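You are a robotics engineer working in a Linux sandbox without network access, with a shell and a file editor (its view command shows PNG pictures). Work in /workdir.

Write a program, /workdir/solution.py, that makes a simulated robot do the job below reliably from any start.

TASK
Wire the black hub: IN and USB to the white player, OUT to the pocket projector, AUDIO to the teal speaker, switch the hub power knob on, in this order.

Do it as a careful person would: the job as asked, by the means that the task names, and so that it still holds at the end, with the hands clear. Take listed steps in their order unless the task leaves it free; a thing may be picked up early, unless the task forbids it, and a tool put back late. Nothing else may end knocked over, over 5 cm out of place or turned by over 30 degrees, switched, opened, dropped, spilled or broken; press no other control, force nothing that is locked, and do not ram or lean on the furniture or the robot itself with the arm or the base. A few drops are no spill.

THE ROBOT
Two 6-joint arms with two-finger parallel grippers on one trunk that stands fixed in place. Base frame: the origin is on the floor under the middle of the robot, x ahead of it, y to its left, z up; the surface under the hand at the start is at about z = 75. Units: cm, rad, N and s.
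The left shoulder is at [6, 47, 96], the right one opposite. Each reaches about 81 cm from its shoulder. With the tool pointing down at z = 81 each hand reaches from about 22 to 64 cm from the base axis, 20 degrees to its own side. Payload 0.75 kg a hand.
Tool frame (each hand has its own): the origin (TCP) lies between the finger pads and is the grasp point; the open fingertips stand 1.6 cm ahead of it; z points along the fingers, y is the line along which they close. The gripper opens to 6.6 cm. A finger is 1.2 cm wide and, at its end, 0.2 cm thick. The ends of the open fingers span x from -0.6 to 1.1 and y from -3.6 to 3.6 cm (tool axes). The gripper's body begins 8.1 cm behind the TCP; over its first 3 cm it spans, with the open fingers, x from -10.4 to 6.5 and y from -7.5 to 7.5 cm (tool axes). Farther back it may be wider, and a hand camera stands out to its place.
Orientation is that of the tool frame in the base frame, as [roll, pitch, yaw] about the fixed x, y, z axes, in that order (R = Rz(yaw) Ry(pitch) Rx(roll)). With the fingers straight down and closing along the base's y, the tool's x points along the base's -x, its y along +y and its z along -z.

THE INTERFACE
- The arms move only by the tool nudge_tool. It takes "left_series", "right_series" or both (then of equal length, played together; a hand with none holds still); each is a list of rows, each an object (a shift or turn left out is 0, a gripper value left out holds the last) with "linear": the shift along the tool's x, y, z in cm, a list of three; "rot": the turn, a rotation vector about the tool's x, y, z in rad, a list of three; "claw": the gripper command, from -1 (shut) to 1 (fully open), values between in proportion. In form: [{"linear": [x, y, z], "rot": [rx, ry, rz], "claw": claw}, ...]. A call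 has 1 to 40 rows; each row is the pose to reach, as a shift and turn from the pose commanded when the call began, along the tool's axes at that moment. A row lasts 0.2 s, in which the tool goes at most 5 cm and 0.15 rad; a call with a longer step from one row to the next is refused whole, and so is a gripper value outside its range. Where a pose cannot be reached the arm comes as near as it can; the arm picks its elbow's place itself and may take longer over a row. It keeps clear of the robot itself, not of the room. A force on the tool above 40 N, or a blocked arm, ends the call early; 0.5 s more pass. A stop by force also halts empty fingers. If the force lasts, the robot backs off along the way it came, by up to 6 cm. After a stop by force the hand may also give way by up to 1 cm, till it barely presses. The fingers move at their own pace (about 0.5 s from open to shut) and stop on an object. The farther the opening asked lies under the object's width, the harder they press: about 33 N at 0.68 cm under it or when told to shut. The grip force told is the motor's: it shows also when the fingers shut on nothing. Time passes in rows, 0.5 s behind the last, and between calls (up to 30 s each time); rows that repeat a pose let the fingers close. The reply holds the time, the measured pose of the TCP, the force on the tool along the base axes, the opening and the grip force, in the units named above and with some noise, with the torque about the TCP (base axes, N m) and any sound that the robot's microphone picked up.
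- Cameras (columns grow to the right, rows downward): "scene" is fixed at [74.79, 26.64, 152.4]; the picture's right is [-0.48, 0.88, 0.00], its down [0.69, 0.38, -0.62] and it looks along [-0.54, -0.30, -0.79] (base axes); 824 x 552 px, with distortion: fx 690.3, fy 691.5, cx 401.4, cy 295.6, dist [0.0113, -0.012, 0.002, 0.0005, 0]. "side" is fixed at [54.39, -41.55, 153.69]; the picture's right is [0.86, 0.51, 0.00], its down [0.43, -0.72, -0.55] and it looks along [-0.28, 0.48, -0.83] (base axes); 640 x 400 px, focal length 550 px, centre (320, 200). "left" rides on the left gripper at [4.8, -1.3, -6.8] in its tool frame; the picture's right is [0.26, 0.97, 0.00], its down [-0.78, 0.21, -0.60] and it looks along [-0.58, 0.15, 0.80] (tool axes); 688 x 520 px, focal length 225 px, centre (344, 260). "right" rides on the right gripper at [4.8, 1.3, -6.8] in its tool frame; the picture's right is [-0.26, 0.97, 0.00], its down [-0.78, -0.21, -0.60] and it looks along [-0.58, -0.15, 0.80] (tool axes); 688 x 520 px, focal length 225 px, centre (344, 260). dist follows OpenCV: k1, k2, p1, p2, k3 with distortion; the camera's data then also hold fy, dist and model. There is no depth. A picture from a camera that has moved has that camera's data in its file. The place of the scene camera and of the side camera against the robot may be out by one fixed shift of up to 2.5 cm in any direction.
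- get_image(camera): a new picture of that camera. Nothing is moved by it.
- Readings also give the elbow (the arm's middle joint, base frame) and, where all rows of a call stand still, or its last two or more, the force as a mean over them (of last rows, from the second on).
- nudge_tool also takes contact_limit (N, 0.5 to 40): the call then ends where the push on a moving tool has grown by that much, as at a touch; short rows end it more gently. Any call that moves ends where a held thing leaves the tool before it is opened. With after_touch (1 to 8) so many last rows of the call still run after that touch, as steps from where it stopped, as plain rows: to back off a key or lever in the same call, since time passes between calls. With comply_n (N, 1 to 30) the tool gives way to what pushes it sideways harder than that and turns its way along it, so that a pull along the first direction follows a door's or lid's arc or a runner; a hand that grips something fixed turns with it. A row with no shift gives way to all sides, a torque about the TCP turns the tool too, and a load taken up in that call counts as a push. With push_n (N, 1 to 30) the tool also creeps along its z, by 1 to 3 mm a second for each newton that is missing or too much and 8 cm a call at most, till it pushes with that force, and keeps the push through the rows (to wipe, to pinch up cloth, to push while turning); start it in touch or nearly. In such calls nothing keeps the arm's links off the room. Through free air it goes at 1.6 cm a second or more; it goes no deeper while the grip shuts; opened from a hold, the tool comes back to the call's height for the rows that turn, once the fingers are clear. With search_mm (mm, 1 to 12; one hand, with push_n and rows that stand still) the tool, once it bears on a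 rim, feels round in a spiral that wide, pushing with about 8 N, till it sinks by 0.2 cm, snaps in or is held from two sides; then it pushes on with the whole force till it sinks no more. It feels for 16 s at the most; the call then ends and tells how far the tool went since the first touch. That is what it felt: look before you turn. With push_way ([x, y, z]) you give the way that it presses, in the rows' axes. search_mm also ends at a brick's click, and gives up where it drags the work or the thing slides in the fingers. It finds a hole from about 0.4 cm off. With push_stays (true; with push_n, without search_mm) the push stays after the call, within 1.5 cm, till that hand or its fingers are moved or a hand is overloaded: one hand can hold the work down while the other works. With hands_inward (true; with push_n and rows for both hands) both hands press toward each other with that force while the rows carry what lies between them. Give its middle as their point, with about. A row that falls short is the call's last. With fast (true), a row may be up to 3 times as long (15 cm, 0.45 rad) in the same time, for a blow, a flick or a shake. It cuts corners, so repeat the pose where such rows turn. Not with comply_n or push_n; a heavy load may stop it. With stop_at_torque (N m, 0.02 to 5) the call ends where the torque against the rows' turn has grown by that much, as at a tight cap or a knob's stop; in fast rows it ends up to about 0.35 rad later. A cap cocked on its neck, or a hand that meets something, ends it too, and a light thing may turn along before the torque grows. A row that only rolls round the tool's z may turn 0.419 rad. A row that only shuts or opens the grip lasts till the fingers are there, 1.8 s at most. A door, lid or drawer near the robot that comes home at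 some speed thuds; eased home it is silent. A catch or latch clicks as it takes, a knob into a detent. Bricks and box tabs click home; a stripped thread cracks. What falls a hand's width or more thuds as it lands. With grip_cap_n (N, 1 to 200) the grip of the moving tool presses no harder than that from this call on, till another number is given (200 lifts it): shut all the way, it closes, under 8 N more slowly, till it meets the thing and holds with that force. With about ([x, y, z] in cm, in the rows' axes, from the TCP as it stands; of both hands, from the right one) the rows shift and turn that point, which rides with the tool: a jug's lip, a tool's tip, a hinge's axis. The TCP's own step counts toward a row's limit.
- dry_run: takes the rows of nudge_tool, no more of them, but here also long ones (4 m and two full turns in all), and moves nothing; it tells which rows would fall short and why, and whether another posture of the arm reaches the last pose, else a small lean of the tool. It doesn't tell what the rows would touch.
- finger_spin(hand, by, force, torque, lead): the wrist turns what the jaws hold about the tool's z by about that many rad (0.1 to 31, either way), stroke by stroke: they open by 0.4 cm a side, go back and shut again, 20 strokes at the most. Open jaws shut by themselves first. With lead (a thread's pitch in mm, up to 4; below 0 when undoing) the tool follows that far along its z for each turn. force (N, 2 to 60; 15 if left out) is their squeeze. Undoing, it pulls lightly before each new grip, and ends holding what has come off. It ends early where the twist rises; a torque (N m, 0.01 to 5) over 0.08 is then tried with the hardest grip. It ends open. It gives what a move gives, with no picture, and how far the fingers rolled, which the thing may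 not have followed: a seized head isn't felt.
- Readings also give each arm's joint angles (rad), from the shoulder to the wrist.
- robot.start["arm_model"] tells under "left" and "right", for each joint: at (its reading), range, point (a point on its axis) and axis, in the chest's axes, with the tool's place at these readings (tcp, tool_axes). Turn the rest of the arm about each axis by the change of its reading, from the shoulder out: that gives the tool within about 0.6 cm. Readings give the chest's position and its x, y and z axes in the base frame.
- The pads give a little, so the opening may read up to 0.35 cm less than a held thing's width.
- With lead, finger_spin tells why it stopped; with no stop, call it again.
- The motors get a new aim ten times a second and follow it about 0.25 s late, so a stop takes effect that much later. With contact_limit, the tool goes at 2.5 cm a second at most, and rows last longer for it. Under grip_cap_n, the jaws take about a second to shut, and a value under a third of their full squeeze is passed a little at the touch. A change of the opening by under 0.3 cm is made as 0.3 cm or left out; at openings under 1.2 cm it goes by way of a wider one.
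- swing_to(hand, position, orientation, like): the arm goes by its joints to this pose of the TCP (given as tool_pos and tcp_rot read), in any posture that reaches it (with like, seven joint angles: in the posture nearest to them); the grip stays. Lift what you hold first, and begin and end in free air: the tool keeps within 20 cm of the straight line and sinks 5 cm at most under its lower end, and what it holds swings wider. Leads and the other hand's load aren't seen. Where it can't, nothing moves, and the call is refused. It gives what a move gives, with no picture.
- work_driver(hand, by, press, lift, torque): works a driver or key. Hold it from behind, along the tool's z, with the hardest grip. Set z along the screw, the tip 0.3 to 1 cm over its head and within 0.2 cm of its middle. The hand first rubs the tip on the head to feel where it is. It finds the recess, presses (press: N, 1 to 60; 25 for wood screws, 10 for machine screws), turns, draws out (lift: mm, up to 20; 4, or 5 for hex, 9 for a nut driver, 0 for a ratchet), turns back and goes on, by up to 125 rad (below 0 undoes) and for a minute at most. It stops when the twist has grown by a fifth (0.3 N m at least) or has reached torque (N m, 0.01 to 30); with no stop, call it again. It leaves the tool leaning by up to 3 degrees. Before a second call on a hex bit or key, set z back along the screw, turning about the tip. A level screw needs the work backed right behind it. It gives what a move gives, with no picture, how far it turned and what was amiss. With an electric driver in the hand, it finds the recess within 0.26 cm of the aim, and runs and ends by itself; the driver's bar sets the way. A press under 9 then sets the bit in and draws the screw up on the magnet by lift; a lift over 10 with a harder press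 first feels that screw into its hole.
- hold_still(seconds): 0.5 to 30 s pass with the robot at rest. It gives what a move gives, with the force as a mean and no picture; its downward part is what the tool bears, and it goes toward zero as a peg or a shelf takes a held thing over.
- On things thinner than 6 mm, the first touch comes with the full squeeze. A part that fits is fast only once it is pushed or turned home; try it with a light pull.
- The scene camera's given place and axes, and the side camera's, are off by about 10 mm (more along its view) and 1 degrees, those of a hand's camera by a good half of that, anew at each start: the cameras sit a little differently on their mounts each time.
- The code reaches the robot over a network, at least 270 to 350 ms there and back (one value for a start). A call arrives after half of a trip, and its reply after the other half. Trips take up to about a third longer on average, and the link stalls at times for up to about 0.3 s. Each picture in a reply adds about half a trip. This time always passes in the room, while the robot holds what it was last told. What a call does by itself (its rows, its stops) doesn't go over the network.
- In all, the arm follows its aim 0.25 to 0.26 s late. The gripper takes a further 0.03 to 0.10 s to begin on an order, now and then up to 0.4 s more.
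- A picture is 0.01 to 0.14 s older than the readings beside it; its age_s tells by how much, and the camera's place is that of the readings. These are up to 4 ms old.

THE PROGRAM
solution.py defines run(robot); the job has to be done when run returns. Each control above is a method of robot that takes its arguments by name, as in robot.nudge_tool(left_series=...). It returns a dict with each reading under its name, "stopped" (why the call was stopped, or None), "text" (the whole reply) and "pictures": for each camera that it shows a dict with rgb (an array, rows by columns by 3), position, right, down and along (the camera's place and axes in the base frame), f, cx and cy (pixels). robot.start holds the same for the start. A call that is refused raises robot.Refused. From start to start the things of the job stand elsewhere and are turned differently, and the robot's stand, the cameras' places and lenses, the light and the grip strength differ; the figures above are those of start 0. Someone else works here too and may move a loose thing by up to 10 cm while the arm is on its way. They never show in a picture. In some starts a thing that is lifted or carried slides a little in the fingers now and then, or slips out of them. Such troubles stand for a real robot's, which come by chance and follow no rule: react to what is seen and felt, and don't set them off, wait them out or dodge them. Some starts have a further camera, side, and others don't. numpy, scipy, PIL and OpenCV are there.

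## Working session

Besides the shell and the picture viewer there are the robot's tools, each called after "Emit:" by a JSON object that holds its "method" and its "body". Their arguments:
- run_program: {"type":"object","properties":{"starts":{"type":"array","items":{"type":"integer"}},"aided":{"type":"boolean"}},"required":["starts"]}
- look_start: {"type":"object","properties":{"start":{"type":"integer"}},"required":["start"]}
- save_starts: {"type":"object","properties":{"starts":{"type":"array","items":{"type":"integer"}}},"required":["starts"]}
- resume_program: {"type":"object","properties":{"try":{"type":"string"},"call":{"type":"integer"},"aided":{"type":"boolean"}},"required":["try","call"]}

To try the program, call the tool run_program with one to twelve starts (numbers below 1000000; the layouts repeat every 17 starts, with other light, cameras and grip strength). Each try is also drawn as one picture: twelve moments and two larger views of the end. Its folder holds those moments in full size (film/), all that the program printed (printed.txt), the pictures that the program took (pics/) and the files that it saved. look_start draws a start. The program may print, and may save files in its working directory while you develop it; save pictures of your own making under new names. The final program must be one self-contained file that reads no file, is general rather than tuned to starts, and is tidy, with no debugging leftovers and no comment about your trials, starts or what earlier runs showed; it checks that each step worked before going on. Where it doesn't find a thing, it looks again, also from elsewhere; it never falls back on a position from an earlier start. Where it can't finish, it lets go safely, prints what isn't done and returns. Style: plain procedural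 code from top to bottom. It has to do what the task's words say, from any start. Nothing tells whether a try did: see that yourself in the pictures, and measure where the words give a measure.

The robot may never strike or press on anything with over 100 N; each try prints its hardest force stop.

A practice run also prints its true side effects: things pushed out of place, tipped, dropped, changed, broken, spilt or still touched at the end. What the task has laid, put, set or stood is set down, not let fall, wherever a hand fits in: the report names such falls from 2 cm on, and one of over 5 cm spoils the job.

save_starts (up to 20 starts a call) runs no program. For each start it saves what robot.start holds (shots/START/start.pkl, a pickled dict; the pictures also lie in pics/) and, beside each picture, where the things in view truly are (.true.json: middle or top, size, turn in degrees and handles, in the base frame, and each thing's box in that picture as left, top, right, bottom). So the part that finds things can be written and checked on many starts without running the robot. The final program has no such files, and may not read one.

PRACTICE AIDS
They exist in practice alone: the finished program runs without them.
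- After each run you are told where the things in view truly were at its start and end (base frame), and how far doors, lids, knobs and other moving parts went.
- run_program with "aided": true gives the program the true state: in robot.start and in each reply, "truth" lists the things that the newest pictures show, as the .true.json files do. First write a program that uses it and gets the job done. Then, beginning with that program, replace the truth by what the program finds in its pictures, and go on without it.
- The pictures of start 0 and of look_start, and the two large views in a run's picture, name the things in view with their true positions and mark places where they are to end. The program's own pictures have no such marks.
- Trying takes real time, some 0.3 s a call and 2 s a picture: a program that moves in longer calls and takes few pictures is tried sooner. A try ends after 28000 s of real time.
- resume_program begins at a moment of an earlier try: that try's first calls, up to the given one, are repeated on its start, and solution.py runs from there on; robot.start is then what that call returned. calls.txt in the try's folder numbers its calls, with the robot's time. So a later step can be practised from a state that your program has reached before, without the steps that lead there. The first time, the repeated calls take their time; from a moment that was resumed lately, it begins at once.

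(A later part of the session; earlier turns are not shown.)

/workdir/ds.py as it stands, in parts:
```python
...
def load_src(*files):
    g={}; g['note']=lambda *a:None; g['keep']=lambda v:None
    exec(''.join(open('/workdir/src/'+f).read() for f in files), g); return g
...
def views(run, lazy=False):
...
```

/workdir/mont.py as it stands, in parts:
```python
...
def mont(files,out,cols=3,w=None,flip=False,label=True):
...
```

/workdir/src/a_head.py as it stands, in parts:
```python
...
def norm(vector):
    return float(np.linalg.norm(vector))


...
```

```bash
cd /workdir && cat src/e_plugs.py
```

```text
# ---------------------------------------------------------------- finding plugs

# A plug's own frame: the origin is the middle of its body's front face, x runs along the nose.
LEADS = {
    "red": SimpleNamespace(width=2.0, height=1.2, nose=0.9, flat=True, sockets=("hub IN", "player VIDEO")),
    "white": SimpleNamespace(width=1.7, height=1.1, nose=0.9, flat=True, sockets=("hub USB", "player USB")),
    "blue": SimpleNamespace(width=2.0, height=1.2, nose=0.9, flat=True, sockets=("hub OUT", "projector VIDEO")),
    "green": SimpleNamespace(width=1.2, height=1.2, nose=1.4, flat=False, sockets=("hub AUDIO", "speaker AUDIO")),
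}
BODY = 3.4
# The mounting board, the row of devices and the knob, as lowest and highest corners.
FIXTURES = np.array([[(-1.1, -35.6, 0), (9, 25.6, 1.6)], [(0, -25, 0), (7.5, 24.6, 6.2)],
                     [(0, -34.6, 0), (7.5, -25, 6.8)], [(3.9, -1.2, 0), (6.3, 1.2, 7.8)]])
CELL = 0.15
GRID = np.stack(np.meshgrid(np.arange(-32, 6, CELL), np.arange(-46, 52, CELL), [0], indexing="ij"), -1)[:, :, 0]


def box_corners(low, high):
    return np.array([(x, y, z) for x in (low[0], high[0]) for y in (low[1], high[1]) for z in (low[2], high[2])])


def rings(*sections):
    angles = np.linspace(0, 2 * np.pi, 32, endpoint=False)
    return np.array([(x, radius * np.cos(a), radius * np.sin(a)) for x, radius in sections for a in angles])


def plug_shape(colour):
    """Convex point sets: the body, the strain relief, the start of the cord and the nose."""
    lead, edge = LEADS[colour], 0.18
    if lead.flat:
        half = np.array([0, lead.width, lead.height]) / 2 - edge
        ball = rings(*[(edge * np.cos(a), edge * np.sin(a)) for a in np.linspace(0, np.pi, 7)])[::2]
        body = (box_corners(-half - BODY * X, half)[:, None] + ball).reshape(-1, 3)
        nose = box_corners((0, 0.25 - lead.width / 2, -0.22), (lead.nose, lead.width / 2 - 0.25, 0.22))
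    else:
        body = rings((0, 0.5), (-0.1, 0.6), (0.1 - BODY, 0.6), (-BODY, 0.5))
        nose = rings((0, 0.175), (lead.nose, 0.175))
    return body, rings((-BODY, 0.44), (-BODY - 1, 0.29)), rings((-BODY - 1, 0.25), (-BODY - 1.8, 0.4)), nose


def colour_map(view, colour, distance):
    """How much each pixel has the lead's colour, from 0 to 1; the plug is about that far off."""
    r, g, b = cv2.GaussianBlur(np.float32(view.rgb), (0, 0), 0.6).transpose(2, 0, 1)
    if colour == "red":
        level = (np.minimum(r - 4 * g + 3 * b, 0.8 * (r - np.maximum(g, b))) / (r + 25) - 0.08) / 0.22
    elif colour == "blue":
        level = (b - np.maximum(r, g)) / (b + 25) / 0.25
    elif colour == "green":
        level = (g - np.maximum(r, b)) / (g + 25) / 0.3
    else:
        low, high = np.minimum(np.minimum(r, g), b), np.maximum(np.maximum(r, g), b)
        glare = cv2.morphologyEx(low, cv2.MORPH_OPEN, np.ones((int(3.2 * view.f / distance),) * 2, np.uint8))
        level = np.minimum((low - np.maximum(glare + 12, 45)) / np.clip(140 - 0.6 * glare, 25, 60),
                           (low / (high + 1) - 0.58) / 0.2)
    return np.clip(level, 0, 1)


def sample(image, pixels, outside=0.0):
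    pixels = np.float32(pixels)
    return cv2.remap(image, pixels[..., 0], pixels[..., 1], cv2.INTER_LINEAR, borderValue=outside)


def plug_outline(view, colour, p, R):
    """Points of the plug that lie on its outline in the picture, and the outward normals there."""
    parts = [part @ R.T + p for part in S.shapes[colour]]
    parts = [part[cv2.convexHull(np.float32(project(view, part)), returnPoints=False).ravel()] for part in parts]
    hulls = [np.float32(project(view, part)) for part in parts]
    points, normals = [], []
    for k in (0, 1, 3) if colour == "white" else (0, 1):
        sides = np.roll(hulls[k], -1, 0) - hulls[k]
        lengths = np.linalg.norm(sides, axis=1) + 1e-6
        ends = np.cumsum(lengths)
        for along in np.linspace(0, ends[-1], int(np.clip(ends[-1] / 1.5, 8, 140)), endpoint=False):
            i = np.searchsorted(ends, along)
            share = (ends[i] - along) / lengths[i]
            pixel = (hulls[k][i] + sides[i] * (1 - share)).tolist()
            if all(cv2.pointPolygonTest(hulls[j], pixel, True) < -1 for j in range(3) if j != k):
                points.append(parts[k][i] * share + parts[k][(i + 1) % len(sides)] * (1 - share))
                normals.append(np.array([sides[i, 1], -sides[i, 0]]) / lengths[i])
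    return np.reshape(points, (-1, 3)), np.reshape(normals, (-1, 2))


def edge_offsets(view, coloured, pixels, normals, reach):
    """How far out along each normal the plug's colour ends, and how clear that edge is."""
    steps = np.arange(-reach - 1.5, reach + 1.6, 0.5)
    profile = sample(coloured, pixels[:, None] + steps[:, None] * normals[:, None], 0.5)
    drop = profile[:, :-6] - profile[:, 6:] + 0.3 * (profile[:, 2:-4] - profile[:, 4:-2])
    best = np.argmax(drop * (1 - 0.4 * (steps[3:-3] / reach) ** 2), 1)
    offsets, clear = steps[best + 3], np.clip(2.5 * drop[np.arange(len(best)), best] - 0.9, 0, 1)
    for _ in range(2):
        across = offsets[:, None] + np.linspace(-2, 2, 9)
        shades = sample(np.float32(view.rgb), pixels[:, None] + across[..., None] * normals[:, None])
        contrast = shades[:, 0] - shades[:, -1]
        inside = np.einsum("nkc,nc->nk", shades - shades[:, -1:], contrast) / ((contrast ** 2).sum(1)[:, None] + 1)
        offsets = offsets + 0.5 * (np.clip(inside, 0, 1).sum(1) - 4.5)
    edges = pixels + offsets[:, None] * normals
    return offsets, clear * ((edges > 3) & (edges < np.array(coloured.shape[::-1]) - 4)).all(1)


def fit_plug(view, colour, p, R, doubt, reach):
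    """The plug's pose near (p, R) that fits its outline; doubt is along and about its own axes."""
    coloured = colour_map(view, colour, max(norm(p - view.p) - 1.5, 5))
    middle, change = p - R[:, 0] * BODY / 2, np.zeros(6)
    trust, frame = np.diag(np.asarray(doubt, float) ** -2), np.kron(np.eye(2), R)
    plug = SimpleNamespace(p=p, R=R, support=0.0)
    for near in (reach, reach, 0.6 * reach, 0.4 * reach, 0, 0, 0):
        near = max(2, round(near))
        points, normals = plug_outline(view, colour, plug.p, plug.R)
        if len(points) < 10 or ((points - view.p) @ view.R[:, 2]).min() < 2:
            return SimpleNamespace(p=p, R=R, support=0.0)
        miss, clear = edge_offsets(view, coloured, project(view, points), normals, near)
        rates = -np.einsum("ni,nij->nj", normals, pixel_jacobian(view, points)[..., :3])
        rates = np.hstack([rates, np.cross(points - middle, rates)]) @ frame
        step = np.zeros(6)
        for spread in (0.6 * near, 0.4 * near, 0.25 * near):
            weight = clear / (1 + ((miss - rates @ step) / spread) ** 2) ** 2 / (0.5 * near) ** 2
            step = np.linalg.solve(rates.T * weight @ rates + trust, rates.T * weight @ miss - trust @ change)
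        change += step
        plug.R = R @ turn(change[3:])
        plug.p = middle + R @ change[:3] + plug.R[:, 0] * BODY / 2
        plug.support = float(np.mean(clear * (np.abs(miss - rates @ step) < 0.9)))
    return plug


def plug_stencils(colour, heading):
    """Top view weights for the body's footprint, and for the cord behind and the gap ahead."""
    lead, span = LEADS[colour], np.arange(-30, 31) * CELL
    along = span[:, None] * np.cos(heading) + span * np.sin(heading)
    across = np.abs(span * np.cos(heading) - span[:, None] * np.sin(heading))
    half, beside = lead.width / 2, np.abs(along) < BODY / 2 - 0.2
    nose = lead.nose if colour == "white" else 0
    areas = (beside & (across < half - 0.2), beside & (across > half + 0.15) & (across < half + 0.6),
             (along < -BODY / 2 - 0.2) & (along > -BODY / 2 - 0.7) & (across > 0.6) & (across < half + 0.3),
             (along < -BODY / 2 - 0.2) & (along > -BODY / 2 - 2.2) & (across < 0.2),
             (along > BODY / 2 + nose + 0.5) & (along < BODY / 2 + nose + 1.6) & (across < 0.4))
    body, flanks, shoulders, cord, ahead = (np.float32(area / area.sum()) for area in areas)
    return 0.75 * body - 0.8 * flanks - 0.15 * shoulders, 0.25 * cord - 0.25 * ahead


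def find_plugs(view, colour):
    """Plugs of this colour that lie on the table in the picture, the clearest first."""
    lead, coloured = LEADS[colour], colour_map(view, colour, max(view.p[2] - 1, 5))
    hidden = [box_corners(*box) for box in FIXTURES[1:]]
    hidden += [box_corners(socket_at(name) - (4.4, 1.1, 0.7), socket_at(name) + (0, 1.1, 0.7)) for name in S.done]
    for corners in hidden:
        corners = np.linspace(corners, corners[np.arange(8) ^ 2], 12).reshape(-1, 3)
        corners = corners[(corners - view.p) @ view.R[:, 2] > 1]
        if len(corners) > 2:
            cv2.fillConvexPoly(coloured, cv2.convexHull(np.int32(project(view, corners))), 0)
    inset = 0.2 if lead.flat else 0.4
    low, middle, high = (sample(coloured, project(view, GRID + z * Z)) for z in (inset, 0.5, lead.height - inset))
    headings = np.radians(np.arange(0, 360, 10))
    scores = np.array([cv2.filter2D(np.minimum(low, high), -1, body) + cv2.filter2D(middle, -1, ends)
                       for body, ends in (plug_stencils(colour, heading) for heading in headings)])
    best, plugs = scores.max(0), []
    for _ in range(4):
        i, j = np.unravel_index(best.argmax(), best.shape)
        if best[i, j] < 0.4:
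            break
        R = turn(headings[scores[:, i, j].argmax()] * Z)
        plug = max((fit_plug(view, colour, GRID[i, j] + R @ (BODY / 2 - back, 0, lead.height / 2), R,
                             (0.5, 0.5, 0.05, 0.02, 0.02, 0.2), 4) for back in (0, 0.55)), key=lambda fit: fit.support)
        if plug.support > 0.35:
            plugs.append(plug)
        cv2.circle(best, (int(j), int(i)), int(2.0 / CELL), 0, -1)
    plugs.sort(key=lambda plug: -plug.support)
    return [plug for k, plug in enumerate(plugs) if all(apart(plug, better) for better in plugs[:k])]


def apart(plug, other):
    offset = other.R.T @ (plug.p - plug.R[:, 0] * BODY / 2 - other.p)
    return abs(offset[1]) > 0.9 or not -BODY - 2.5 < offset[0] < 1.5


def socket_at(name):
    return np.array([0, SOCKETS[name][1], SOCKET_Z])


def heading_of(R):
    return float(np.arctan2(R[1, 0], R[0, 0]))
```

```bash
cd /workdir && cat src/f_job.py
```

```text
# ---------------------------------------------------------------- planning a grip

PAD = np.array([0.3, 0, 1.15])
TILTS = np.radians([25, 30, 35, 18, 10, 40])
CARRY_HEIGHT = 9.0


def hand_points(hand, opening):
    """Points on the outside of the fingers, the rail and the camera, in the tool frame."""
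    profile = ((1.6, -0.1, 1.1, 0.25), (0, -0.7, 1.2, 0.7), (-1, -1.2, 1.4, 1.0), (-2, -1.8, 1.7, 1.5),
               (-3, -2.3, 2.1, 1.95), (-4, -2.8, 2.9, 2.35), (-5, -2.9, 3.0, 2.65), (-6, -2.2, 2.2, 2.7))
    points = [(x, side * (opening / 2 + thick), z) for z, *xs, thick in profile for x in xs for side in (-1, 1)]
    points += [(x, y, -7.6) for x in (-2.6, 2.4) for y in np.linspace(-7.5, 7.5, 11)]
    return np.array(points + [(x, -SIDE[hand] * y, z) for x, z in ((5.2, -7.2), (6.2, -8.3)) for y in (0, 3.2)])


def seated_box(name):
    return socket_at(name) - (4.4, 1.0, 0.6), socket_at(name) + (0, 1.0, 0.6)


def clearance(hand, p, R, opening):
    """Distance from the hand to the devices and to the plugs that are in."""
    points = (hand_points(hand, opening) @ R.T + p)[:, None]
    boxes = np.array(list(FIXTURES) + [seated_box(name) for name in S.done])
    return np.maximum(boxes[:, 0] - points, points - boxes[:, 1]).max(2).min()


def grip_pose(colour, plug, style):
    """Tool pose with the pads on the plug's sides and the fingertips just above what it lies on."""
    lead = LEADS[colour]
    R = tool_axes(heading_of(plug.R) + np.pi * style.reversed, style.tilt, style.lean)
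    p = plug.p - plug.R[:, 0] * style.back - R @ PAD
    tips = hand_points(style.hand, lead.width + 1.0)[:4] @ R.T
    p[2] = max(plug.p[2] - lead.height / 2 - 0.3, 0) + 0.08 - tips[:, 2].min()
    sideways = R[:, 1] * [1, 1, 0]
    return p + sideways * ((plug.p - p) @ R[:, 1]) / (sideways @ R[:, 1]), R


def grip_styles(colour, plug, hands, back, reverse=(False,)):
    """The ways in which a hand can take this plug, the plainest first."""
    for lean in (0, 0.08, -0.08, 0.18, -0.18, 0.35, -0.35):
        for hand in hands:
            for tilt in TILTS:
                for flip in reverse:
                    style = SimpleNamespace(hand=hand, tilt=tilt, lean=lean, back=back, reversed=flip)
                    p, R = grip_pose(colour, plug, style)
                    if clearance(hand, p, R, LEADS[colour].width + 1.0) > 0.15 and reaches(hand, p, R):
                        yield style


def hold_of(colour, plug, p, R):
    """The plug's pose in the tool frame, once the pads have squared and centred it."""
    along = R.T @ plug.R[:, 0] * [1, 0, 1]
    along /= norm(along)
    across = Y * np.sign((R.T @ np.cross(Z, plug.R[:, 0]))[1])
    return SimpleNamespace(p=R.T @ (plug.p - p) * [1, 0, 1], R=np.array([along, across, np.cross(along, across)]).T)


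def carrying(hold, p, R):
    """Tool pose that puts the held plug at this pose."""
    tool = R @ hold.R.T
    return p - tool @ hold.p, tool


def seated_pose(colour, hand, hold, socket):
    """Tool pose with the held plug home in the socket; None if that is out of reach."""
    for roll in (0,) if LEADS[colour].flat else (0, 0.15, 0.3, 0.45):
        pose = carrying(hold, socket_at(socket), turn(-roll * SIDE[hand] * X))
        if reaches(hand, *pose):
            return pose
    return None


def direct_style(colour, plug, hands, socket, back):
    """A grip with which one hand brings the plug from where it lies into the socket."""
    for style in grip_styles(colour, plug, hands, back):
        if seated_pose(colour, style.hand, hold_of(colour, plug, *grip_pose(colour, plug, style)), socket):
            return style
    return None


# ---------------------------------------------------------------- taking a plug

def use(hand):
    """Only one hand is over the work at a time."""
    if S.working not in (None, hand):
        park(S.working)
    S.working = hand


def search(colour, hands):
    """Look over the table from one place after another till a loose plug of this lead shows."""
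    for hand in hands:
        use(hand)
        side = SIDE[hand]
        for x, y, distance, heading, tilt in ((-11, 19, 30, -0.26, -0.15), (-8, 8, 22, -0.26, 0.1),
                                              (-17, 22, 22, 0.4, 0), (-7, 28, 22, -0.8, 0.1), (-17, 4, 22, -0.26, -0.1)):
            view = look_at(hand, (x, y * side, 0), distance, tool_axes(heading * side, tilt), 2.0)
            plugs = find_plugs(view, colour)
            note('search', colour, [(plug.p.round(1).tolist(), round(np.degrees(heading_of(plug.R))), round(plug.support, 2)) for plug in plugs])
            plugs = [plug for plug in plugs if plug.support > 0.5]
            if plugs:
                return plugs[:2]
    raise Trouble(f"no loose plug of the {colour} lead is in sight")


def take(colour, plug, style):
    """Close in on the plug under the hand's camera and grip it; returns its pose in the tool frame."""
    hand, lead = style.hand, LEADS[colour]
    use(hand)
    for _ in range(3):
        p, R = grip_pose(colour, plug, style)
        above = p - R[:, 2] * 5.5
        move(hand, [(above + 4 * Z, R), (above, R)], opening=lead.width + 1.0)
        DEV.tag = 'near'
        seen = [fit for fit in find_plugs(look(hand), colour) if fit.support > 0.45]
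        if not seen:
            raise Miss("the plug is not where it was")
        before, plug = plug, min(seen, key=lambda fit: norm(fit.p - plug.p))
        note('near', plug.p, np.degrees(heading_of(plug.R)), plug.support, 'moved', plug.p - before.p); truth_note(colour, plug)
        if norm(plug.p - before.p) < 1.0 and plug.R[:, 0] @ before.R[:, 0] > 0.97:
            break
        if clearance(hand, *grip_pose(colour, plug, style), lead.width + 1.0) < 0.1 or \
                not reaches(hand, *grip_pose(colour, plug, style)):
            raise Miss("the plug has moved")
    p, R = grip_pose(colour, plug, style)
    glide(hand, p, R, R[:, 2], (2.2, 1.2, 0.5, 0))
    DEV.tag = 'down'
    plug = fit_plug(look(hand), colour, plug.p, plug.R, (0.3, 0.3, 0.05, 0.02, 0.03, 0.1), 8)
    note('down', plug.p, plug.support); truth_note(colour, plug)
    if plug.support < 0.3:
        raise Miss("the plug is not between the fingers")
    opening = grip(hand, 0)
    if not lead.width - 0.4 < opening < lead.width + 0.12:
        raise Miss(f"the fingers closed to {opening:.2f} cm")
    p, R = tool_pose(hand)
    hold = hold_of(colour, plug, p, R)
    DEV.tag = 'gripped'
    view = look(hand)
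    p, R = tool_pose(hand)
    plug = fit_plug(view, colour, p + R @ hold.p, R @ hold.R, (0.3, 0.15, 0.03, 0.012, 0.015, 0.015), 6)
    free = fit_plug(view, colour, plug.p, plug.R, (0.5, 0.1, 0.5, 0.012, 0.25, 0.015), 4)
    note('gripped', opening, 'prior', hold.p, 'fit', R.T @ (plug.p - p), np.degrees(turn_of(hold.R.T @ R.T @ plug.R)), plug.support,
         'free', plug.R.T @ (free.p - plug.p), np.degrees(turn_of(plug.R.T @ free.R)), free.support); truth_note(colour, plug)
    hold = SimpleNamespace(p=R.T @ (plug.p - p), R=R.T @ plug.R)
    DEV.views[-1]['hold'] = vars(hold); DEV.views[-1]['colour'] = colour
    if not move(hand, [(p + (CARRY_HEIGHT - plug.p[2]) * Z, R)], step=1.5):
        raise Miss("the plug was lost on the way up")
    return hold


def check_hold(colour, hand, hold):
    """Look at the held plug; returns its pose in the tool frame as it is now."""
    DEV.tag = 'held'
    view = look(hand)
    if S.arm[hand].opening < LEADS[colour].width - 0.45:
        raise Miss("the plug slipped out")
    p, R = tool_pose(hand)
    plug = SimpleNamespace(p=p + R @ hold.p, R=R @ hold.R)
    free = fit_plug(view, colour, plug.p, plug.R, (0.5, 0.1, 0.5, 0.012, 0.25, 0.015), 8)
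    DEV.views[-1]['hold'] = vars(hold); DEV.views[-1]['colour'] = colour
    note('held', 'free', plug.R.T @ (free.p - plug.p), np.degrees(turn_of(plug.R.T @ free.R)), free.support); truth_note(colour, plug)
    if norm(free.p - plug.p) > 0.25 and free.support > 0.4:
        return SimpleNamespace(p=R.T @ (free.p - p), R=R.T @ free.R)
    return hold


def let_go(hand, opening):
    """Open the fingers and draw them back and up."""
    grip(hand, opening)
    p, R = tool_pose(hand)
    move(hand, [(p - R[:, 2] * 2.5 + 1.5 * Z, R)], step=1.0)
    regain(hand)


# ---------------------------------------------------------------- plugging in

def press(hand, pose, correction, point, force):
    """Lean on the plug with this force; returns how far it is from home."""
    p, R = pose
    short = p[0] - tool_pose(hand)[0][0]
    aim = p + correction + (0.08 - short) * X
    send(hand, [creeping_aim(hand, aim, R, X, force, point)] * 3)
    error = tool_pose(hand)[0] - p
    note('press', force, error, 'F', S.arm[hand].force)
    return -error[0]


def plug_in(colour, hand, hold, socket):
    lead, point = LEADS[colour], socket_at(socket)
    p, R = seated_pose(colour, hand, hold, socket) or carrying(hold, point, np.eye(3))
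    if not move(hand, [(p + (-lead.nose - 1.5, 0, CARRY_HEIGHT - SOCKET_Z), R)], step=2.0):
        raise Miss("the plug was lost on the way")
    for dy, dz in ((0, 0), (0, 0), (0, 0.12), (0, -0.12), (0.12, 0), (-0.12, 0)):
        hold = check_hold(colour, hand, hold)
        p, R = pose = seated_pose(colour, hand, hold, socket) or carrying(hold, point, np.eye(3))
        p += (0, dy, dz)
        if not move(hand, [(p - (lead.nose + 1.3) * X, R)], step=1.0):
            raise Miss("the plug was lost on the way")
        hold = check_hold(colour, hand, hold)
        correction = glide(hand, p, R, X, lead.nose + np.array([0.9, 0.65, 0.45, 0.27, 0.1]))
        S.snapped = False
        for force in (3, 6, 9, 9, 13, 17, 20, 23, 26, 29, 29):
            short = press(hand, pose, correction, point, force * X)
            if S.snapped or short < 0.03 or (force > 8 and short > lead.nose - 0.14):
                break
        note('RESULT', colour, socket, 'snap' if S.snapped else 'NO', force, short, (dy, dz))
        now = tool_pose(hand)
        send(hand, [creeping_aim(hand, now[0] + correction, R, X, share * force * X * (not S.arm[hand].lost), point) for share in (0.6, 0.3, 0)])
        if S.snapped or short < 0.12:
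            let_go(hand, lead.width + 1.0)
            return
        move(hand, [(p - (lead.nose + 1.3) * X, R)], step=0.5)
    raise Miss(f"the plug did not go into {socket}")


def is_seated(view, colour, socket):
    plug = max((fit_plug(view, colour, socket_at(socket) - out * X, np.eye(3), (0.4, 0.04, 0.04, 0.02, 0.1, 0.02), 4)
                for out in (0, 0.5)), key=lambda fit: fit.support)
    note('seated', socket, plug.p - socket_at(socket), np.degrees(turn_of(plug.R)), plug.support); truth_note(colour, plug)
    return plug.support > 0.3 and plug.p[0] > -0.3


def lay_down(colour, hand, hold, spot, heading):
    """Set the held plug flat on the table."""
    p, R = carrying(hold, np.array([*spot, LEADS[colour].height / 2 + 0.1]), turn(heading * Z))
    move(hand, [(p + (CARRY_HEIGHT - 0.7) * Z, R)], step=2.0)
    move(hand, [(p + 1.5 * Z, R)], step=1.5)
    glide(hand, p, R, -Z, (0.6, 0))
    let_go(hand, LEADS[colour].width + 1.0)


def relocate(colour, plug, hands, socket, back):
    """Move a plug that no hand can bring to its socket to a place from where one can."""
    for style in grip_styles(colour, plug, hands, back, (False, True)):
        hold = hold_of(colour, plug, *grip_pose(colour, plug, style))
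        for x, dy, heading in ((-10, -5, 0), (-10, 5, 0), (-13, -6, -0.8), (-13, 6, 0.8), (-12, -6, -1.5), (-12, 6, 1.5)):
            spot = SimpleNamespace(p=np.array([x, SOCKETS[socket][1] + dy, LEADS[colour].height / 2]), R=turn(heading * Z))
            if reaches(style.hand, *carrying(hold, spot.p, spot.R)) and direct_style(colour, spot, hands, socket, back):
                note('RELOCATE', vars(style), spot.p, heading)
                return lay_down(colour, style.hand, take(colour, plug, style), spot.p[:2], heading)
    raise Miss("no hand can take the plug where it lies")


def connect(colour, attempt):
    """Bring one loose plug of this lead into one of its free sockets."""
    sockets = [name for name in LEADS[colour].sockets if name not in S.done]
    hands = HANDS if SOCKETS[sockets[0]][1] > 0 else HANDS[::-1]
    back = (1.5, 2.1, 1.1)[attempt % 3]
    DEV.tag = 'search'
    plugs = sorted(search(colour, hands if S.working != hands[1] or attempt == 0 else hands[::-1]), key=lambda plug: -plug.p[0])
    for plug in plugs:
        for socket in sockets:
            style = direct_style(colour, plug, hands, socket, back)
            if style:
                note('PLAN', colour, socket, style.hand, np.degrees([style.tilt, style.lean]), style.back)
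                plug_in(colour, style.hand, take(colour, plug, style), socket)
                DEV.tag = 'seated'
                if not is_seated(look(style.hand), colour, socket):
                    raise Miss(f"the plug does not sit in {socket}")
                S.done.append(socket)
                return
    relocate(colour, plugs[0], hands, sockets[0], back)


def back_off(hand):
    """Leave whatever is in the fingers on the table and draw back."""
    p, R = tool_pose(hand)
    if 0.3 < S.arm[hand].opening and S.reply[hand + "_grasp_force"] > 5 and p[2] > 3.5:
        spot = np.array([min(p[0], -9), p[1], p[2]])
        move(hand, [(spot, R)], step=1.0)
        spot[2] = 0.35 - (hand_points(hand, 2.0)[:4] @ R.T)[:, 2].min()
        move(hand, [(spot, R)], step=1.0)
    let_go(hand, 3.2)


def wire(colour):
    for attempt in range(10):
        if all(name in S.done for name in LEADS[colour].sockets):
            return
        mark(colour)
        try:
            connect(colour, S.misses)
            S.misses = 0
        except Miss as miss:
            note('MISS', colour, miss); print(colour, miss)
            S.misses += 1
            back_off(S.working)
        p, R = tool_pose(S.working)
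        move(S.working, [((p[0], p[1], max(p[2], 14)), R)])
    raise Trouble(f"the {colour} lead is not plugged in")


# ---------------------------------------------------------------- the knob

KNOB = np.array([5.1, 0, 7.8])
KNOB_ON = -np.pi / 4


def pointer_angle(view):
    """Direction of the red mark on the knob's top; None if it does not show."""
    angles = np.radians(np.arange(-180, 180, 2))
    spokes = np.stack([np.cos(angles), np.sin(angles), 0 * angles], -1)[:, None] * np.linspace(0.45, 1.0, 8)[:, None]
    red = sample(colour_map(view, "red", 10), project(view, KNOB + spokes)).mean(1)
    if red.max() < 0.25:
        return None
    near = np.abs(wrap(angles - angles[red.argmax()])) < 0.5
    return float(np.angle((red * near) @ np.exp(1j * angles)))


def knob_pose(heading, tilt):
    R = tool_axes(heading, tilt)
    p = KNOB - R @ (0.35, 0, 0.8)
    p[2] = 6.45 - (hand_points("left", 2.4)[:4] @ R.T)[:, 2].min()
    return p, R


def knob_stroke():
    """The hand, tilt and headings of the widest turn that an arm can make at the knob."""
    for half in (0.85, 0.6, 0.45, 0.3):
        for tilt in np.radians([20, 26, 32, 38]):
            for hand in HANDS:
                way = KNOB - to_board(S.arm[hand].points[1], np.eye(3))[0]
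                heading = np.arctan2(way[1], way[0])
                if all(reaches(hand, *knob_pose(heading + end, tilt)) for end in (half, -half)):
                    return hand, tilt, heading, half
    raise Trouble("no hand reaches the knob")


def switch_on():
    hand, tilt, heading, half = knob_stroke()
    use(hand)
    for _ in range(7):
        DEV.tag = 'knob'
        angle = pointer_angle(look_at(hand, KNOB, 15, tool_axes(heading, 0.45), 4.0))
        note('knob', hand, np.degrees([tilt, heading, half]), None if angle is None else np.degrees(angle), [t.get('now') for t in DEV.truth or [] if 'knob' in t['name']])
        if angle is None:
            continue
        left = wrap(angle - KNOB_ON)
        if left < 0.07:
            return
        sweep = min(left + 0.07, 2 * half)
        p, R = knob_pose(heading + sweep / 2, tilt)
        move(hand, [(p - R[:, 2] * 4, R)])
        glide(hand, p, R, R[:, 2], (1.5, 0.6, 0))
        if grip(hand, 0) > 2.0:
            move(hand, [knob_pose(heading + sweep * share, tilt) for share in np.linspace(0.5, -0.5, 20)[1:]], rest=1)
            note('turned', S.reply[hand + '_ft_torque'], S.arm[hand].force)
        let_go(hand, 4.0)
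    raise Trouble("the knob is not at ON")


def begin(robot):
    S.robot, S.reply = robot, robot.start
    S.arm = {hand: load_arm(robot.start, hand) for hand in HANDS}
    S.labels, S.sightings = make_labels(), []
    S.shapes = {colour: plug_shape(colour) for colour in LEADS}
    S.guess = np.zeros(len(FIT_DOUBT))
    S.guess[:3] = 48, 0, TABLE_HEIGHT
    S.fit, S.doubt = S.guess.copy(), np.diag(FIT_DOUBT ** 2)
    S.done, S.working, S.snapped, S.misses = [], None, False, 0


def run(robot):
    if RESUME:
        restore(robot, RESUME); S.reply = robot.start
    else:
        begin(robot)
        park("left")
        for hand in HANDS[::-1]:
            use(hand)
            DEV.tag = 'survey'
            survey(hand)
    for colour in LEADS:
        wire(colour)
    mark('knob')
    switch_on()
    park(S.working)
```

```bash
cd /workdir && cat src/dev.py ds.py tab.py mont.py && ls runs runs/010_start0 && ls shots | tr '\n' ' '
```

```text
# ---- development only
import pickle, traceback, time
DEV = SimpleNamespace(lines=[], views=[], calls=[], n=0, truth=None, t=0)
def fmt(a):
    if isinstance(a, (np.ndarray, list, tuple)):
        try: return '[' + ' '.join(('%.2f' % v).rstrip('0').rstrip('.') for v in np.ravel(a)) + ']'
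        except Exception: return str(a)
    if isinstance(a, (float, np.floating)): return '%.2f' % a
    return str(a)
def note(*a):
    DEV.lines.append('%d %.0fs ' % (DEV.n, DEV.t) + ' '.join(fmt(x) for x in a))
def keep(view):
    d = {k: v for k, v in vars(view).items() if k not in ('rgb', 'true')}
    d.update(n=DEV.n, tool=tool_pose(view.hand), truth=DEV.truth, fit=S.fit.copy(), tag=getattr(DEV, 'tag', ''),
             true=None if view.true is None else (view.true.p, view.true.R))
    DEV.views.append(d)
class Spy:
    def __init__(s, robot): s.r = robot; s.start = robot.start; s.Refused = robot.Refused; DEV.truth = robot.start.get('truth')
    def __getattr__(s, name):
        def call(**kw):
            r = getattr(s.r, name)(**kw)
            DEV.n += 1; DEV.t = r.get('time_s', DEV.t)
            if r.get('truth'): DEV.truth = r['truth']
            DEV.calls.append((name, kw, {k: v for k, v in r.items() if k != 'pictures'}))
            if r.get('stopped'): note('STOPPED', r['stopped'])
            for l in r['text'].split('\n'):
                if not l.startswith(('left_', 'right_', 'chest', 'time_s', 'taken', 'left joints', 'right joints')): note('TEXT', l)
            return r
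        return call
_run = run
def run(robot):
    t = time.process_time()
    try: _run(Spy(robot))
    except Exception:
        note(traceback.format_exc()); print(traceback.format_exc()[-600:])
    finally:
        open('notes.txt', 'w').write('\n'.join(DEV.lines) + '\n')
        pickle.dump(dict(views=DEV.views, calls=DEV.calls, start={k: v for k, v in robot.start.items() if k != 'pictures'},
                         arm={h: vars(a) for h, a in S.arm.items()}, fit=S.fit), open('dev.pkl', 'wb'))
        print('cpu %.0f' % (time.process_time() - t), ' ' * getattr(DEV, 'pad', 0))

def mark(name, **extra):
    state = {k: v for k, v in vars(S).items() if k not in ('robot', 'reply')}
    pickle.dump((state, extra, DEV.n), open('mark_%s_%d.pkl' % (name, DEV.n), 'wb'))
    note('MARK', name)
def restore(robot, path):
    state, extra, DEV.n = pickle.load(open(path, 'rb'))
    vars(S).update(state); S.robot = robot
    return SimpleNamespace(**extra)

def truth_note(colour, plug):
    if not DEV.truth: return
    if not hasattr(S, 'knob'): S.knob = [u for u in S.robot.start['truth'] if 'knob' in u['name']][0]['centre']
    c = plug.p + plug.R[:, 0] * (LEADS[colour].nose - 4.4) / 2
    ts = [(np.array(t['centre']) - [S.knob[0] - 5.0, S.knob[1], 75], t) for t in DEV.truth if t['name'].startswith(colour) and t['name'].endswith('plug')]
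    if ts:
        t = min(ts, key=lambda t: norm(t[0] - c))
        DEV.lines[-1] += ' || est-true ' + fmt(c - t[0]) + ' yaw %d tilt %s' % (t[1]['yaw'] + 90, t[1].get('tilt'))
RESUME = None
import pickle, glob, numpy as np, cv2, sys, os
from PIL import Image
def load_src(*files):
    g={}; g['note']=lambda *a:None; g['keep']=lambda v:None
    exec(''.join(open('/workdir/src/'+f).read() for f in files), g); return g
from types import SimpleNamespace as NS
np.set_printoptions(precision=2,suppress=True,linewidth=200)
def views(run, lazy=False):
    d=pickle.load(open(run+'/dev.pkl','rb'))
    files=[f for f in sorted(glob.glob(run+'/pics/*.png'), key=lambda f:int(os.path.basename(f).split('_')[0])) if f.endswith(('left.png','right.png')) and not os.path.basename(f).startswith('000')]
    files=files[-len(d['views']):]
    tr=d['start'].get('truth'); knob=[u for u in tr if 'knob' in u['name']][0]['centre'] if tr else None
    out=[]
    for v,f in zip(d['views'],files):
        v=NS(**v); v.file=f; v.run=run; assert v.hand in f, (v.hand,f)
        if not lazy: v.rgb=np.array(Image.open(f).convert('RGB'))
        v.plugs=[(t['name'].split()[0],np.array(t['centre'])-[knob[0]-5.1,knob[1],75],np.radians(t['yaw']+90),t.get('tilt')) for t in (v.truth or []) if t['name'].endswith('plug') and t['name'].split()[0] in('red','white','blue','green')]
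        out.append(v)
    return out
import json,glob,pickle,sys
for s in (map(int,sys.argv[1:]) if len(sys.argv)>1 else range(17)):
    seen={}
    for f in sorted(glob.glob(f'shots/{s}/pics/*.true.json')):
        for t in json.load(open(f))['things']:
            seen[(t['name'],tuple(t['centre']))]=t
    d=pickle.load(open(f'shots/{s}/start.pkl','rb'))
    print('==',s,list(d['pictures']),d['left_tool_pos'],d['right_tool_pos'],d['chest position'],d['pictures']['scene']['position'], d['pictures']['left']['f'])
    for k in sorted(seen):
        t=seen[k]
        if 'lead' in t['name'] and 'plug' not in t['name']: continue
        print('  ',t['name'],t['centre'],t.get('size',''),t.get('yaw',''),t.get('tilt',''),t.get('foot_top_z',''),t.get('now',''))
import sys,cv2,numpy as np
def mont(files,out,cols=3,w=None,flip=False,label=True):
    ims=[]
    for f in files:
        i=cv2.imread(f) if isinstance(f,str) else f
        if flip: i=i[::-1,::-1].copy()
        if w: i=cv2.resize(i,(w,int(i.shape[0]*w/i.shape[1])),interpolation=cv2.INTER_AREA if w<i.shape[1] else cv2.INTER_CUBIC)
        if isinstance(f,str) and label: cv2.putText(i,f.split('/')[-1][:-4],(4,16),0,0.5,(0,255,255),1)
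        ims.append(i)
    H=max(i.shape[0] for i in ims);W=max(i.shape[1] for i in ims)
    rows=(len(ims)+cols-1)//cols
    o=np.zeros((rows*H,cols*W,3),np.uint8)
    for k,i in enumerate(ims):
        o[k//cols*H:k//cols*H+i.shape[0],k%cols*W:k%cols*W+i.shape[1]]=i
    cv2.imwrite(out,o)
if __name__=='__main__':
    a=sys.argv[1:]; flip=False
    if a[0]=='-f': flip=True; a=a[1:]
    mont(a[3:],a[0],int(a[1]),int(a[2]) or None,flip)
runs:
002_start0
003_start0
003_start11
003_start3
004_start0
005_start0
006_start0
007_start0
008_start19
008_start20
008_start22
008_start26
008_start31
008_start32
009_start0
010_start0

runs/010_start0:
calls.txt
dev.pkl
film
film.png
mark_blue_267.pkl
mark_blue_325.pkl
mark_green_358.pkl
mark_green_416.pkl
mark_knob_448.pkl
mark_red_34.pkl
mark_red_67.pkl
mark_white_100.pkl
mark_white_112.pkl
mark_white_124.pkl
mark_white_136.pkl
mark_white_222.pkl
notes.txt
pics
printed.txt
solution.py
0 1 10 11 12 13 14 15 16 2 3 4 5 6 7 8 9 
```

View /workdir/start0/pics/000_scene.png

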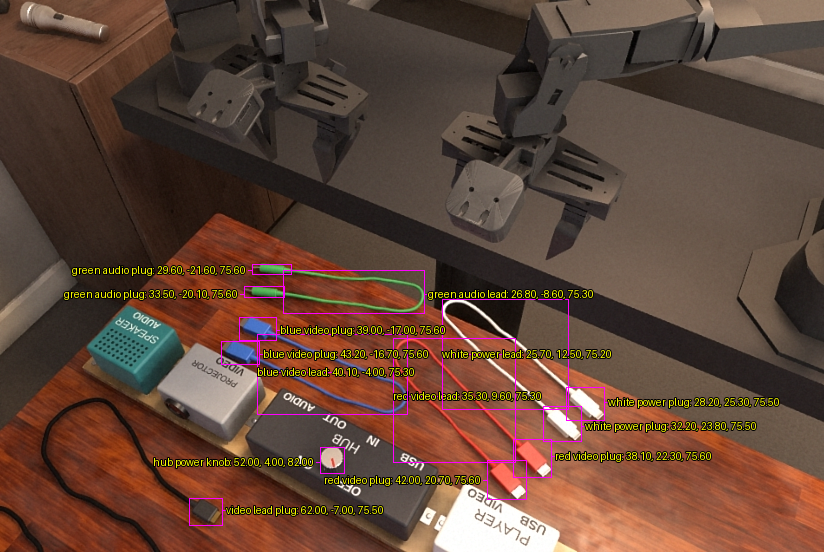

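```bash
cd /workdir && cat > t10.py <<'EOF'
from ds import *
g=load_src('a_head.py','b_arm.py','c_board.py','d_survey.py','e_plugs.py')
g['S'].shapes={c:g['plug_shape'](c) for c in g['LEADS']}; g['S'].done=[]
vs=views('runs/010_start0')
from mont import mont
ims=[]
for k,v in enumerate(vs):
    if v.tag in('gripped','held') and getattr(v,'colour','')=='white':
        print(k,v.tag,v.n)
sel=[v for v in vs if getattr(v,'colour','')=='white']
def draw(v,colour,p,R,sc=3):
    pts,nr=g['plug_outline'](v,colour,p,R)
    px=g['project'](v,pts)
    c=px.mean(0).astype(int); a=np.maximum(c-[70,90],0); b=a+[140,170]
    cm=g['colour_map'](v,colour,max(np.linalg.norm(p-v.p)-1.5,5))
    o=[]
    for im in (v.rgb[...,::-1],np.dstack([np.uint8(cm*255)]*3)):
        im=cv2.resize(np.ascontiguousarray(im[a[1]:b[1],a[0]:b[0]]),None,fx=sc,fy=sc,interpolation=cv2.INTER_CUBIC)
        for q in px: cv2.circle(im,tuple(np.int32((q-a+0.5)*sc)),1,(0,0,255),-1)
        o.append(im)
    return o
for v in [sel[0],sel[1],sel[-1]]:
    p,R=v.tool
    ims+=draw(v,'white',p+R@v.hold['p'],R@v.hold['R'])
mont([ims[i] for i in (0,2,4,1,3,5)],'v/a.png',3)
EOF
python3 t10.py
```

```text
42 gripped 147
43 held 150
44 held 152
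45 held 163
46 held 165
47 held 176
48 held 178
49 held 189
50 held 191
51 held 202
52 held 204
57 gripped 233
58 held 236
59 held 238
60 held 249
61 held 251
```

View /workdir/v/a.png

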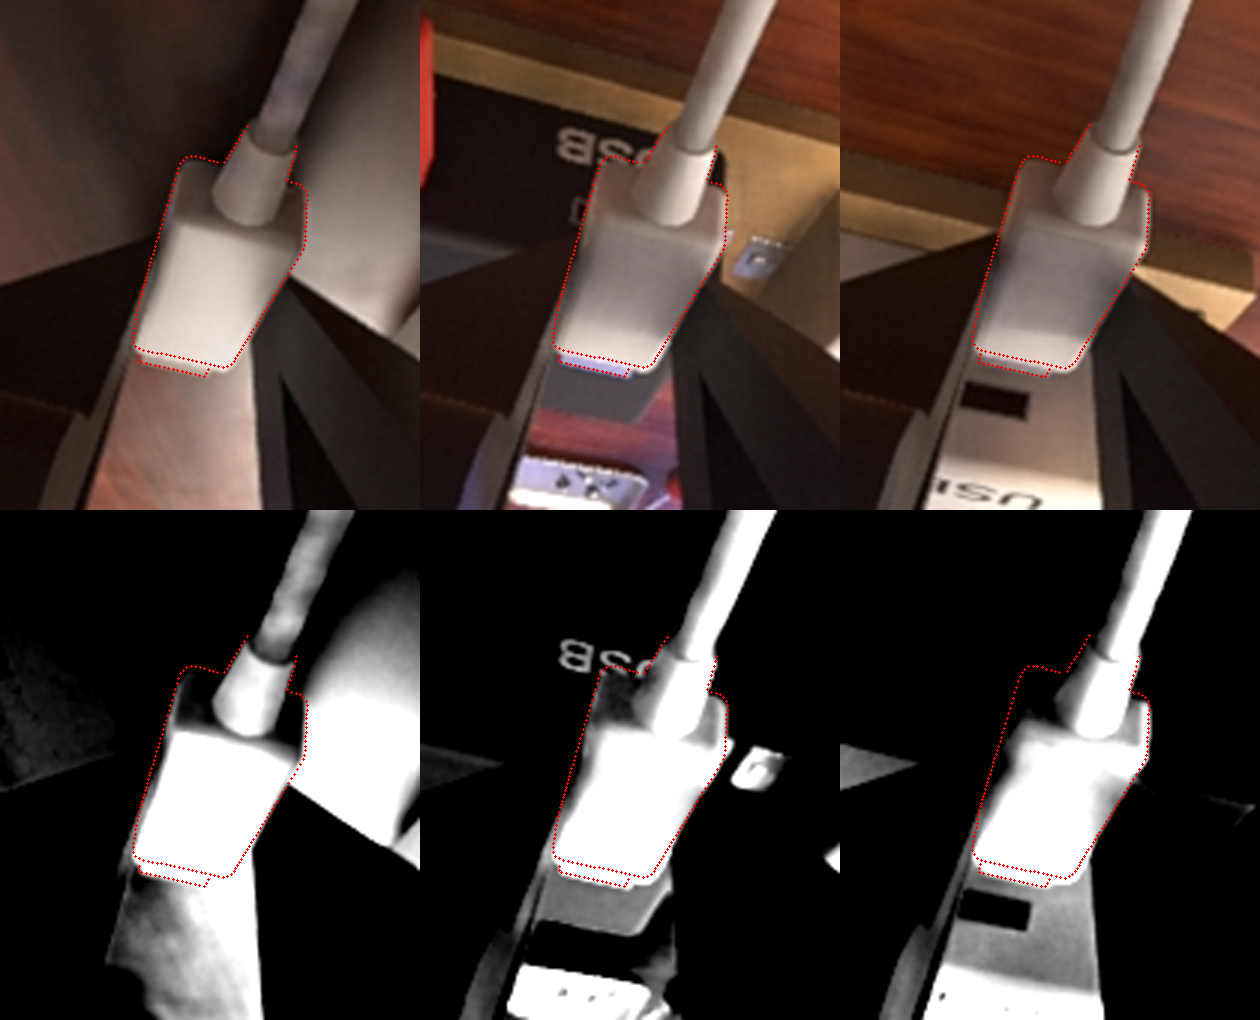

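```bash
cd /workdir && cat > t11.py <<'EOF'
from ds import *
import sys
g=load_src('a_head.py','b_arm.py','c_board.py','d_survey.py','e_plugs.py')
g['S'].shapes={c:g['plug_shape'](c) for c in g['LEADS']}; g['S'].done=[]
run=sys.argv[1]
vs=views(run)
T=g['turn_of']
for k,v in enumerate(vs):
    if v.tag in('gripped','held') and hasattr(v,'hold'):
        p,R=v.tool; c=v.colour
        pp,RR=p+R@v.hold['p'],R@v.hold['R']
        f=g['fit_plug'](v,c,pp,RR,(0.3,0.15,0.03,0.012,0.015,0.015),6)
        fr=g['fit_plug'](v,c,f.p,f.R,(0.5,0.15,0.5,0.03,0.25,0.03),4)
        tip=lambda f:f.p+f.R[:,0]*g['LEADS'][c].nose
        t0=pp+RR[:,0]*g['LEADS'][c].nose
        s=''
        if v.true is not None:
            loc=v.R.T@(t0-v.p); s='cam-err at tip %s'%(v.true[0]+v.true[1]@loc-t0)
        print(v.n,c,v.tag,'tight',RR.T@(tip(f)-t0),'%.2f'%f.support,'free',RR.T@(tip(fr)-t0),np.degrees(T(RR.T@fr.R)).round(1),'%.2f'%fr.support,s)
EOF
python3 t11.py runs/010_start0; grep -E "RESULT" runs/010_start0/notes.txt
```

```text
45 red gripped tight [ 0.01 -0.01 -0.01] 0.68 free [ 0.03 -0.01 -0.01] [-0.2 -0.4 -0.3] 0.69 
48 red held tight [-0.    0.1  -0.02] 0.71 free [-0.03  0.12 -0.03] [-0.5  0.8  1.4] 0.71 cam-err at tip [0.01 0.01 0.  ]
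50 red held tight [0.02 0.08 0.04] 0.59 free [0.19 0.1  0.12] [-0.3 -5.2  0.2] 0.71 cam-err at tip [0.02 0.   0.01]
78 red gripped tight [-0.  0.  0.] 0.69 free [-0.01  0.    0.  ] [-0.1  0.2  0.1] 0.68 
81 red held tight [ 0.05  0.05 -0.01] 0.88 free [ 0.15  0.05 -0.03] [-0.  -1.7  0. ] 0.90 cam-err at tip [-0.03  0.01 -0.01]
83 red held tight [ 0.01  0.06 -0.01] 0.77 free [ 0.04  0.07 -0.02] [ 0.5 -0.3  0.5] 0.77 cam-err at tip [-0.01 -0.02  0.  ]
147 white gripped tight [ 0.01  0.   -0.01] 0.31 free [ 0.04  0.01 -0.03] [-0.1  0.2  0. ] 0.32 
150 white held tight [ 0.03  0.04 -0.  ] 0.45 free [ 0.07  0.09 -0.02] [ 0.4 -0.6  0.8] 0.43 cam-err at tip [ 0.   -0.01 -0.02]
152 white held tight [0.07 0.06 0.04] 0.45 free [0.23 0.07 0.12] [ 0.3 -5.  -0.2] 0.52 cam-err at tip [ 0. -0. -0.]
163 white held tight [0.1  0.05 0.03] 0.52 free [0.25 0.07 0.06] [ 0.1 -4.  -0.4] 0.53 cam-err at tip [ 0.01 -0.02  0.02]
165 white held tight [0.09 0.05 0.04] 0.55 free [0.08 0.02 0.13] [-0.4 -3.  -0.3] 0.51 cam-err at tip [0.01 0.   0.01]
176 white held tight [0.1  0.05 0.03] 0.50 free [0.24 0.07 0.03] [-0.1 -3.3 -0.4] 0.50 cam-err at tip [-0.   -0.01  0.02]
178 white held tight [0.09 0.05 0.04] 0.53 free [0.14 0.04 0.13] [-0.2 -4.  -0.4] 0.52 cam-err at tip [0.01 0.01 0.01]
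189 white held tight [ 0.04  0.03 -0.04] 0.47 free [ 0.23  0.07 -0.17] [-0.6  1.3 -0.4] 0.53 cam-err at tip [-0.01  0.01  0.02]
191 white held tight [ 0.05  0.03 -0.04] 0.50 free [ 0.24  0.07 -0.17] [-0.5  1.1 -0.4] 0.54 cam-err at tip [0.03 0.03 0.03]
202 white held tight [ 0.04  0.03 -0.04] 0.48 free [ 0.21  0.06 -0.17] [-0.5  1.5 -0.4] 0.53 cam-err at tip [0.01 0.01 0.  ]
204 white held tight [ 0.05  0.03 -0.04] 0.47 free [ 0.27  0.08 -0.18] [-0.5  0.8 -0.5] 0.54 cam-err at tip [0.01 0.   0.01]
233 white gripped tight [ 0.01  0.   -0.01] 0.37 free [ 0.02  0.01 -0.03] [-0.2  0.8  0.2] 0.38 
236 white held tight [0.17 0.04 0.  ] 0.19 free [ 0.39  0.1  -0.  ] [-0.3 -3.2 -0. ] 0.23 cam-err at tip [-0.03  0.01 -0.01]
238 white held tight [0.05 0.05 0.03] 0.42 free [ 0.18  0.11 -0.03] [ 0.7 -2.   0.4] 0.42 cam-err at tip [-0.03 -0.   -0.02]
249 white held tight [0.04 0.06 0.02] 0.42 free [ 0.15  0.1  -0.04] [ 0.3 -1.4  0.5] 0.42 cam-err at tip [-0.01 -0.01 -0.02]
251 white held tight [ 0.    0.06 -0.01] 0.36 free [ 0.12  0.12 -0.08] [ 0.1 -0.4  0.8] 0.37 cam-err at tip [-0.02 -0.02 -0.03]
279 blue gripped tight [ 0.03 -0.02 -0.02] 0.79 free [ 0.03 -0.01 -0.03] [-2.8  0.4 -0.1] 0.85 
282 blue held tight [0.04 0.02 0.06] 0.75 free [0.02 0.06 0.12] [-1.5 -2.   0.5] 0.82 cam-err at tip [ 0.07  0.03 -0.01]
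284 blue held tight [0.05 0.04 0.05] 0.82 free [0.06 0.05 0.09] [-2.3 -1.7  0.3] 0.85 cam-err at tip [0.06 0.   0.01]
303 blue held tight [0.04 0.06 0.04] 0.84 free [0.05 0.07 0.06] [-0.8 -1.4  0.5] 0.86 cam-err at tip [0.06 0.01 0.03]
305 blue held tight [0.04 0.06 0.03] 0.84 free [0.05 0.07 0.06] [-1.1 -1.4  0.5] 0.86 cam-err at tip [0.05 0.   0.  ]
336 blue gripped tight [ 0.01 -0.   -0.01] 0.87 free [ 0.02 -0.01 -0.01] [-0.2 -0.2 -0. ] 0.88 
339 blue held tight [ 0.02 -0.01 -0.02] 0.84 free [ 0.04 -0.02 -0.02] [ 0.2 -0.1 -0.3] 0.84 cam-err at tip [-0.05 -0.04  0.  ]
341 blue held tight [0.02 0.01 0.05] 0.83 free [0.03 0.01 0.07] [ 0.3 -1.4  0.1] 0.83 cam-err at tip [-0.03 -0.02 -0.03]
369 green gripped tight [ 0.02 -0.01 -0.02] 0.80 free [ 0.06 -0.02 -0.02] [-0.  -0.6  0. ] 0.82 
372 green held tight [ 0.01 -0.02 -0.01] 0.70 free [ 0.08 -0.03 -0.02] [-0.1 -0.9 -0.2] 0.70 cam-err at tip [ 0.02 -0.01 -0.  ]
374 green held tight [ 0.05 -0.01 -0.02] 0.73 free [ 0.1  -0.02 -0.02] [-0.1 -0.8 -0. ] 0.75 cam-err at tip [ 0.04  0.02 -0.01]
385 green held tight [ 0.06 -0.01 -0.02] 0.73 free [ 0.11 -0.01 -0.02] [-0.  -0.8  0.1] 0.73 cam-err at tip [ 0.02 -0.01  0.  ]
387 green held tight [ 0.06 -0.   -0.02] 0.71 free [ 0.11 -0.01 -0.02] [-0.  -0.8  0.2] 0.73 cam-err at tip [ 0.01 -0.01 -0.01]
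398 green held tight [ 0.05 -0.01 -0.01] 0.69 free [ 0.11 -0.01 -0.  ] [-0.1 -1.3  0.3] 0.69 cam-err at tip [ 0.02  0.01 -0.02]
400 green held tight [ 0.05 -0.01 -0.01] 0.70 free [ 0.13 -0.01 -0.  ] [-0.1 -1.7  0.3] 0.74 cam-err at tip [ 0.01  0.01 -0.01]
427 green gripped tight [ 0.01 -0.01 -0.03] 0.75 free [ 0.05 -0.02 -0.03] [-0.  -0.4 -0. ] 0.75 
430 green held tight [ 0.   -0.05 -0.01] 0.58 free [ 0.15 -0.09 -0.01] [-0.1 -2.6 -0.4] 0.67 cam-err at tip [-0.07 -0.02  0.01]
432 green held tight [ 0.06 -0.03 -0.03] 0.70 free [ 0.14 -0.03 -0.01] [-0.1 -1.9  0.1] 0.77 
62 110s RESULT red hub IN snap 20 0.09 [0 0]
95 161s RESULT red player VIDEO snap 20 0.03 [0 0]
160 278s RESULT white hub USB NO 9 0.76 [0 0]
173 294s RESULT white hub USB NO 9 0.79 [0 0]
186 311s RESULT white hub USB NO 9 0.99 [0 0.12]
199 328s RESULT white hub USB NO 9 0.98 [0 -0.12]
217 352s RESULT white hub USB snap 23 0.12 [0.12 0]
246 398s RESULT white player USB NO 9 0.81 [0 0]
262 418s RESULT white player USB snap 17 0.22 [0 0]
300 481s RESULT blue hub OUT NO 29 0.66 [0 0]
320 508s RESULT blue hub OUT snap 29 0.04 [0 0]
353 558s RESULT blue projector VIDEO snap 20 -0.06 [0 0]
382 603s RESULT green hub AUDIO NO 9 1.35 [0 0]
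395 620s RESULT green hub AUDIO NO 9 1.44 [0 0]
411 640s RESULT green hub AUDIO snap 17 0.06 [0 0.12]
443 690s RESULT green speaker AUDIO snap 17 0.01 [0 0]
```

```bash
cd /workdir && cat > show.py <<'EOF'
from ds import *
from mont import mont
def draw(g,v,colour,p,R,sc=3,half=(70,85),cm=False,im=None):
    pts,nr=g['plug_outline'](v,colour,p,R)
    px=g['project'](v,pts)
    c=px.mean(0).astype(int); a=np.maximum(c-half,0); b=a+2*np.array(half)
    im=v.rgb[...,::-1]
    if cm: im=np.dstack([np.uint8(g['colour_map'](v,colour,max(np.linalg.norm(p-v.p)-1.5,5))*255)]*3)
    im=cv2.resize(np.ascontiguousarray(im[a[1]:b[1],a[0]:b[0]]),None,fx=sc,fy=sc,interpolation=cv2.INTER_CUBIC)
    for q in px[::2]: cv2.circle(im,tuple(np.int32((q-a+0.5)*sc)),1,(0,255,255),-1)
    cv2.putText(im,'%d %s'%(v.n,v.tag),(4,16),0,0.55,(255,255,255),1)
    return im
EOF
cat > t10.py <<'EOF'
from show import *
g=load_src('a_head.py','b_arm.py','c_board.py','d_survey.py','e_plugs.py')
g['S'].shapes={c:g['plug_shape'](c) for c in g['LEADS']}; g['S'].done=[]
vs=views('runs/010_start0')
ims=[]
for v in vs:
    if v.n in (45,48,50,147,178,191) and hasattr(v,'hold'):
        p,R=v.tool
        ims.append(draw(g,v,v.colour,p+R@v.hold['p'],R@v.hold['R'],5,(45,55)))
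mont(ims,'v/a.png',3)
EOF
python3 t10.py
```

```text
(no output)
```

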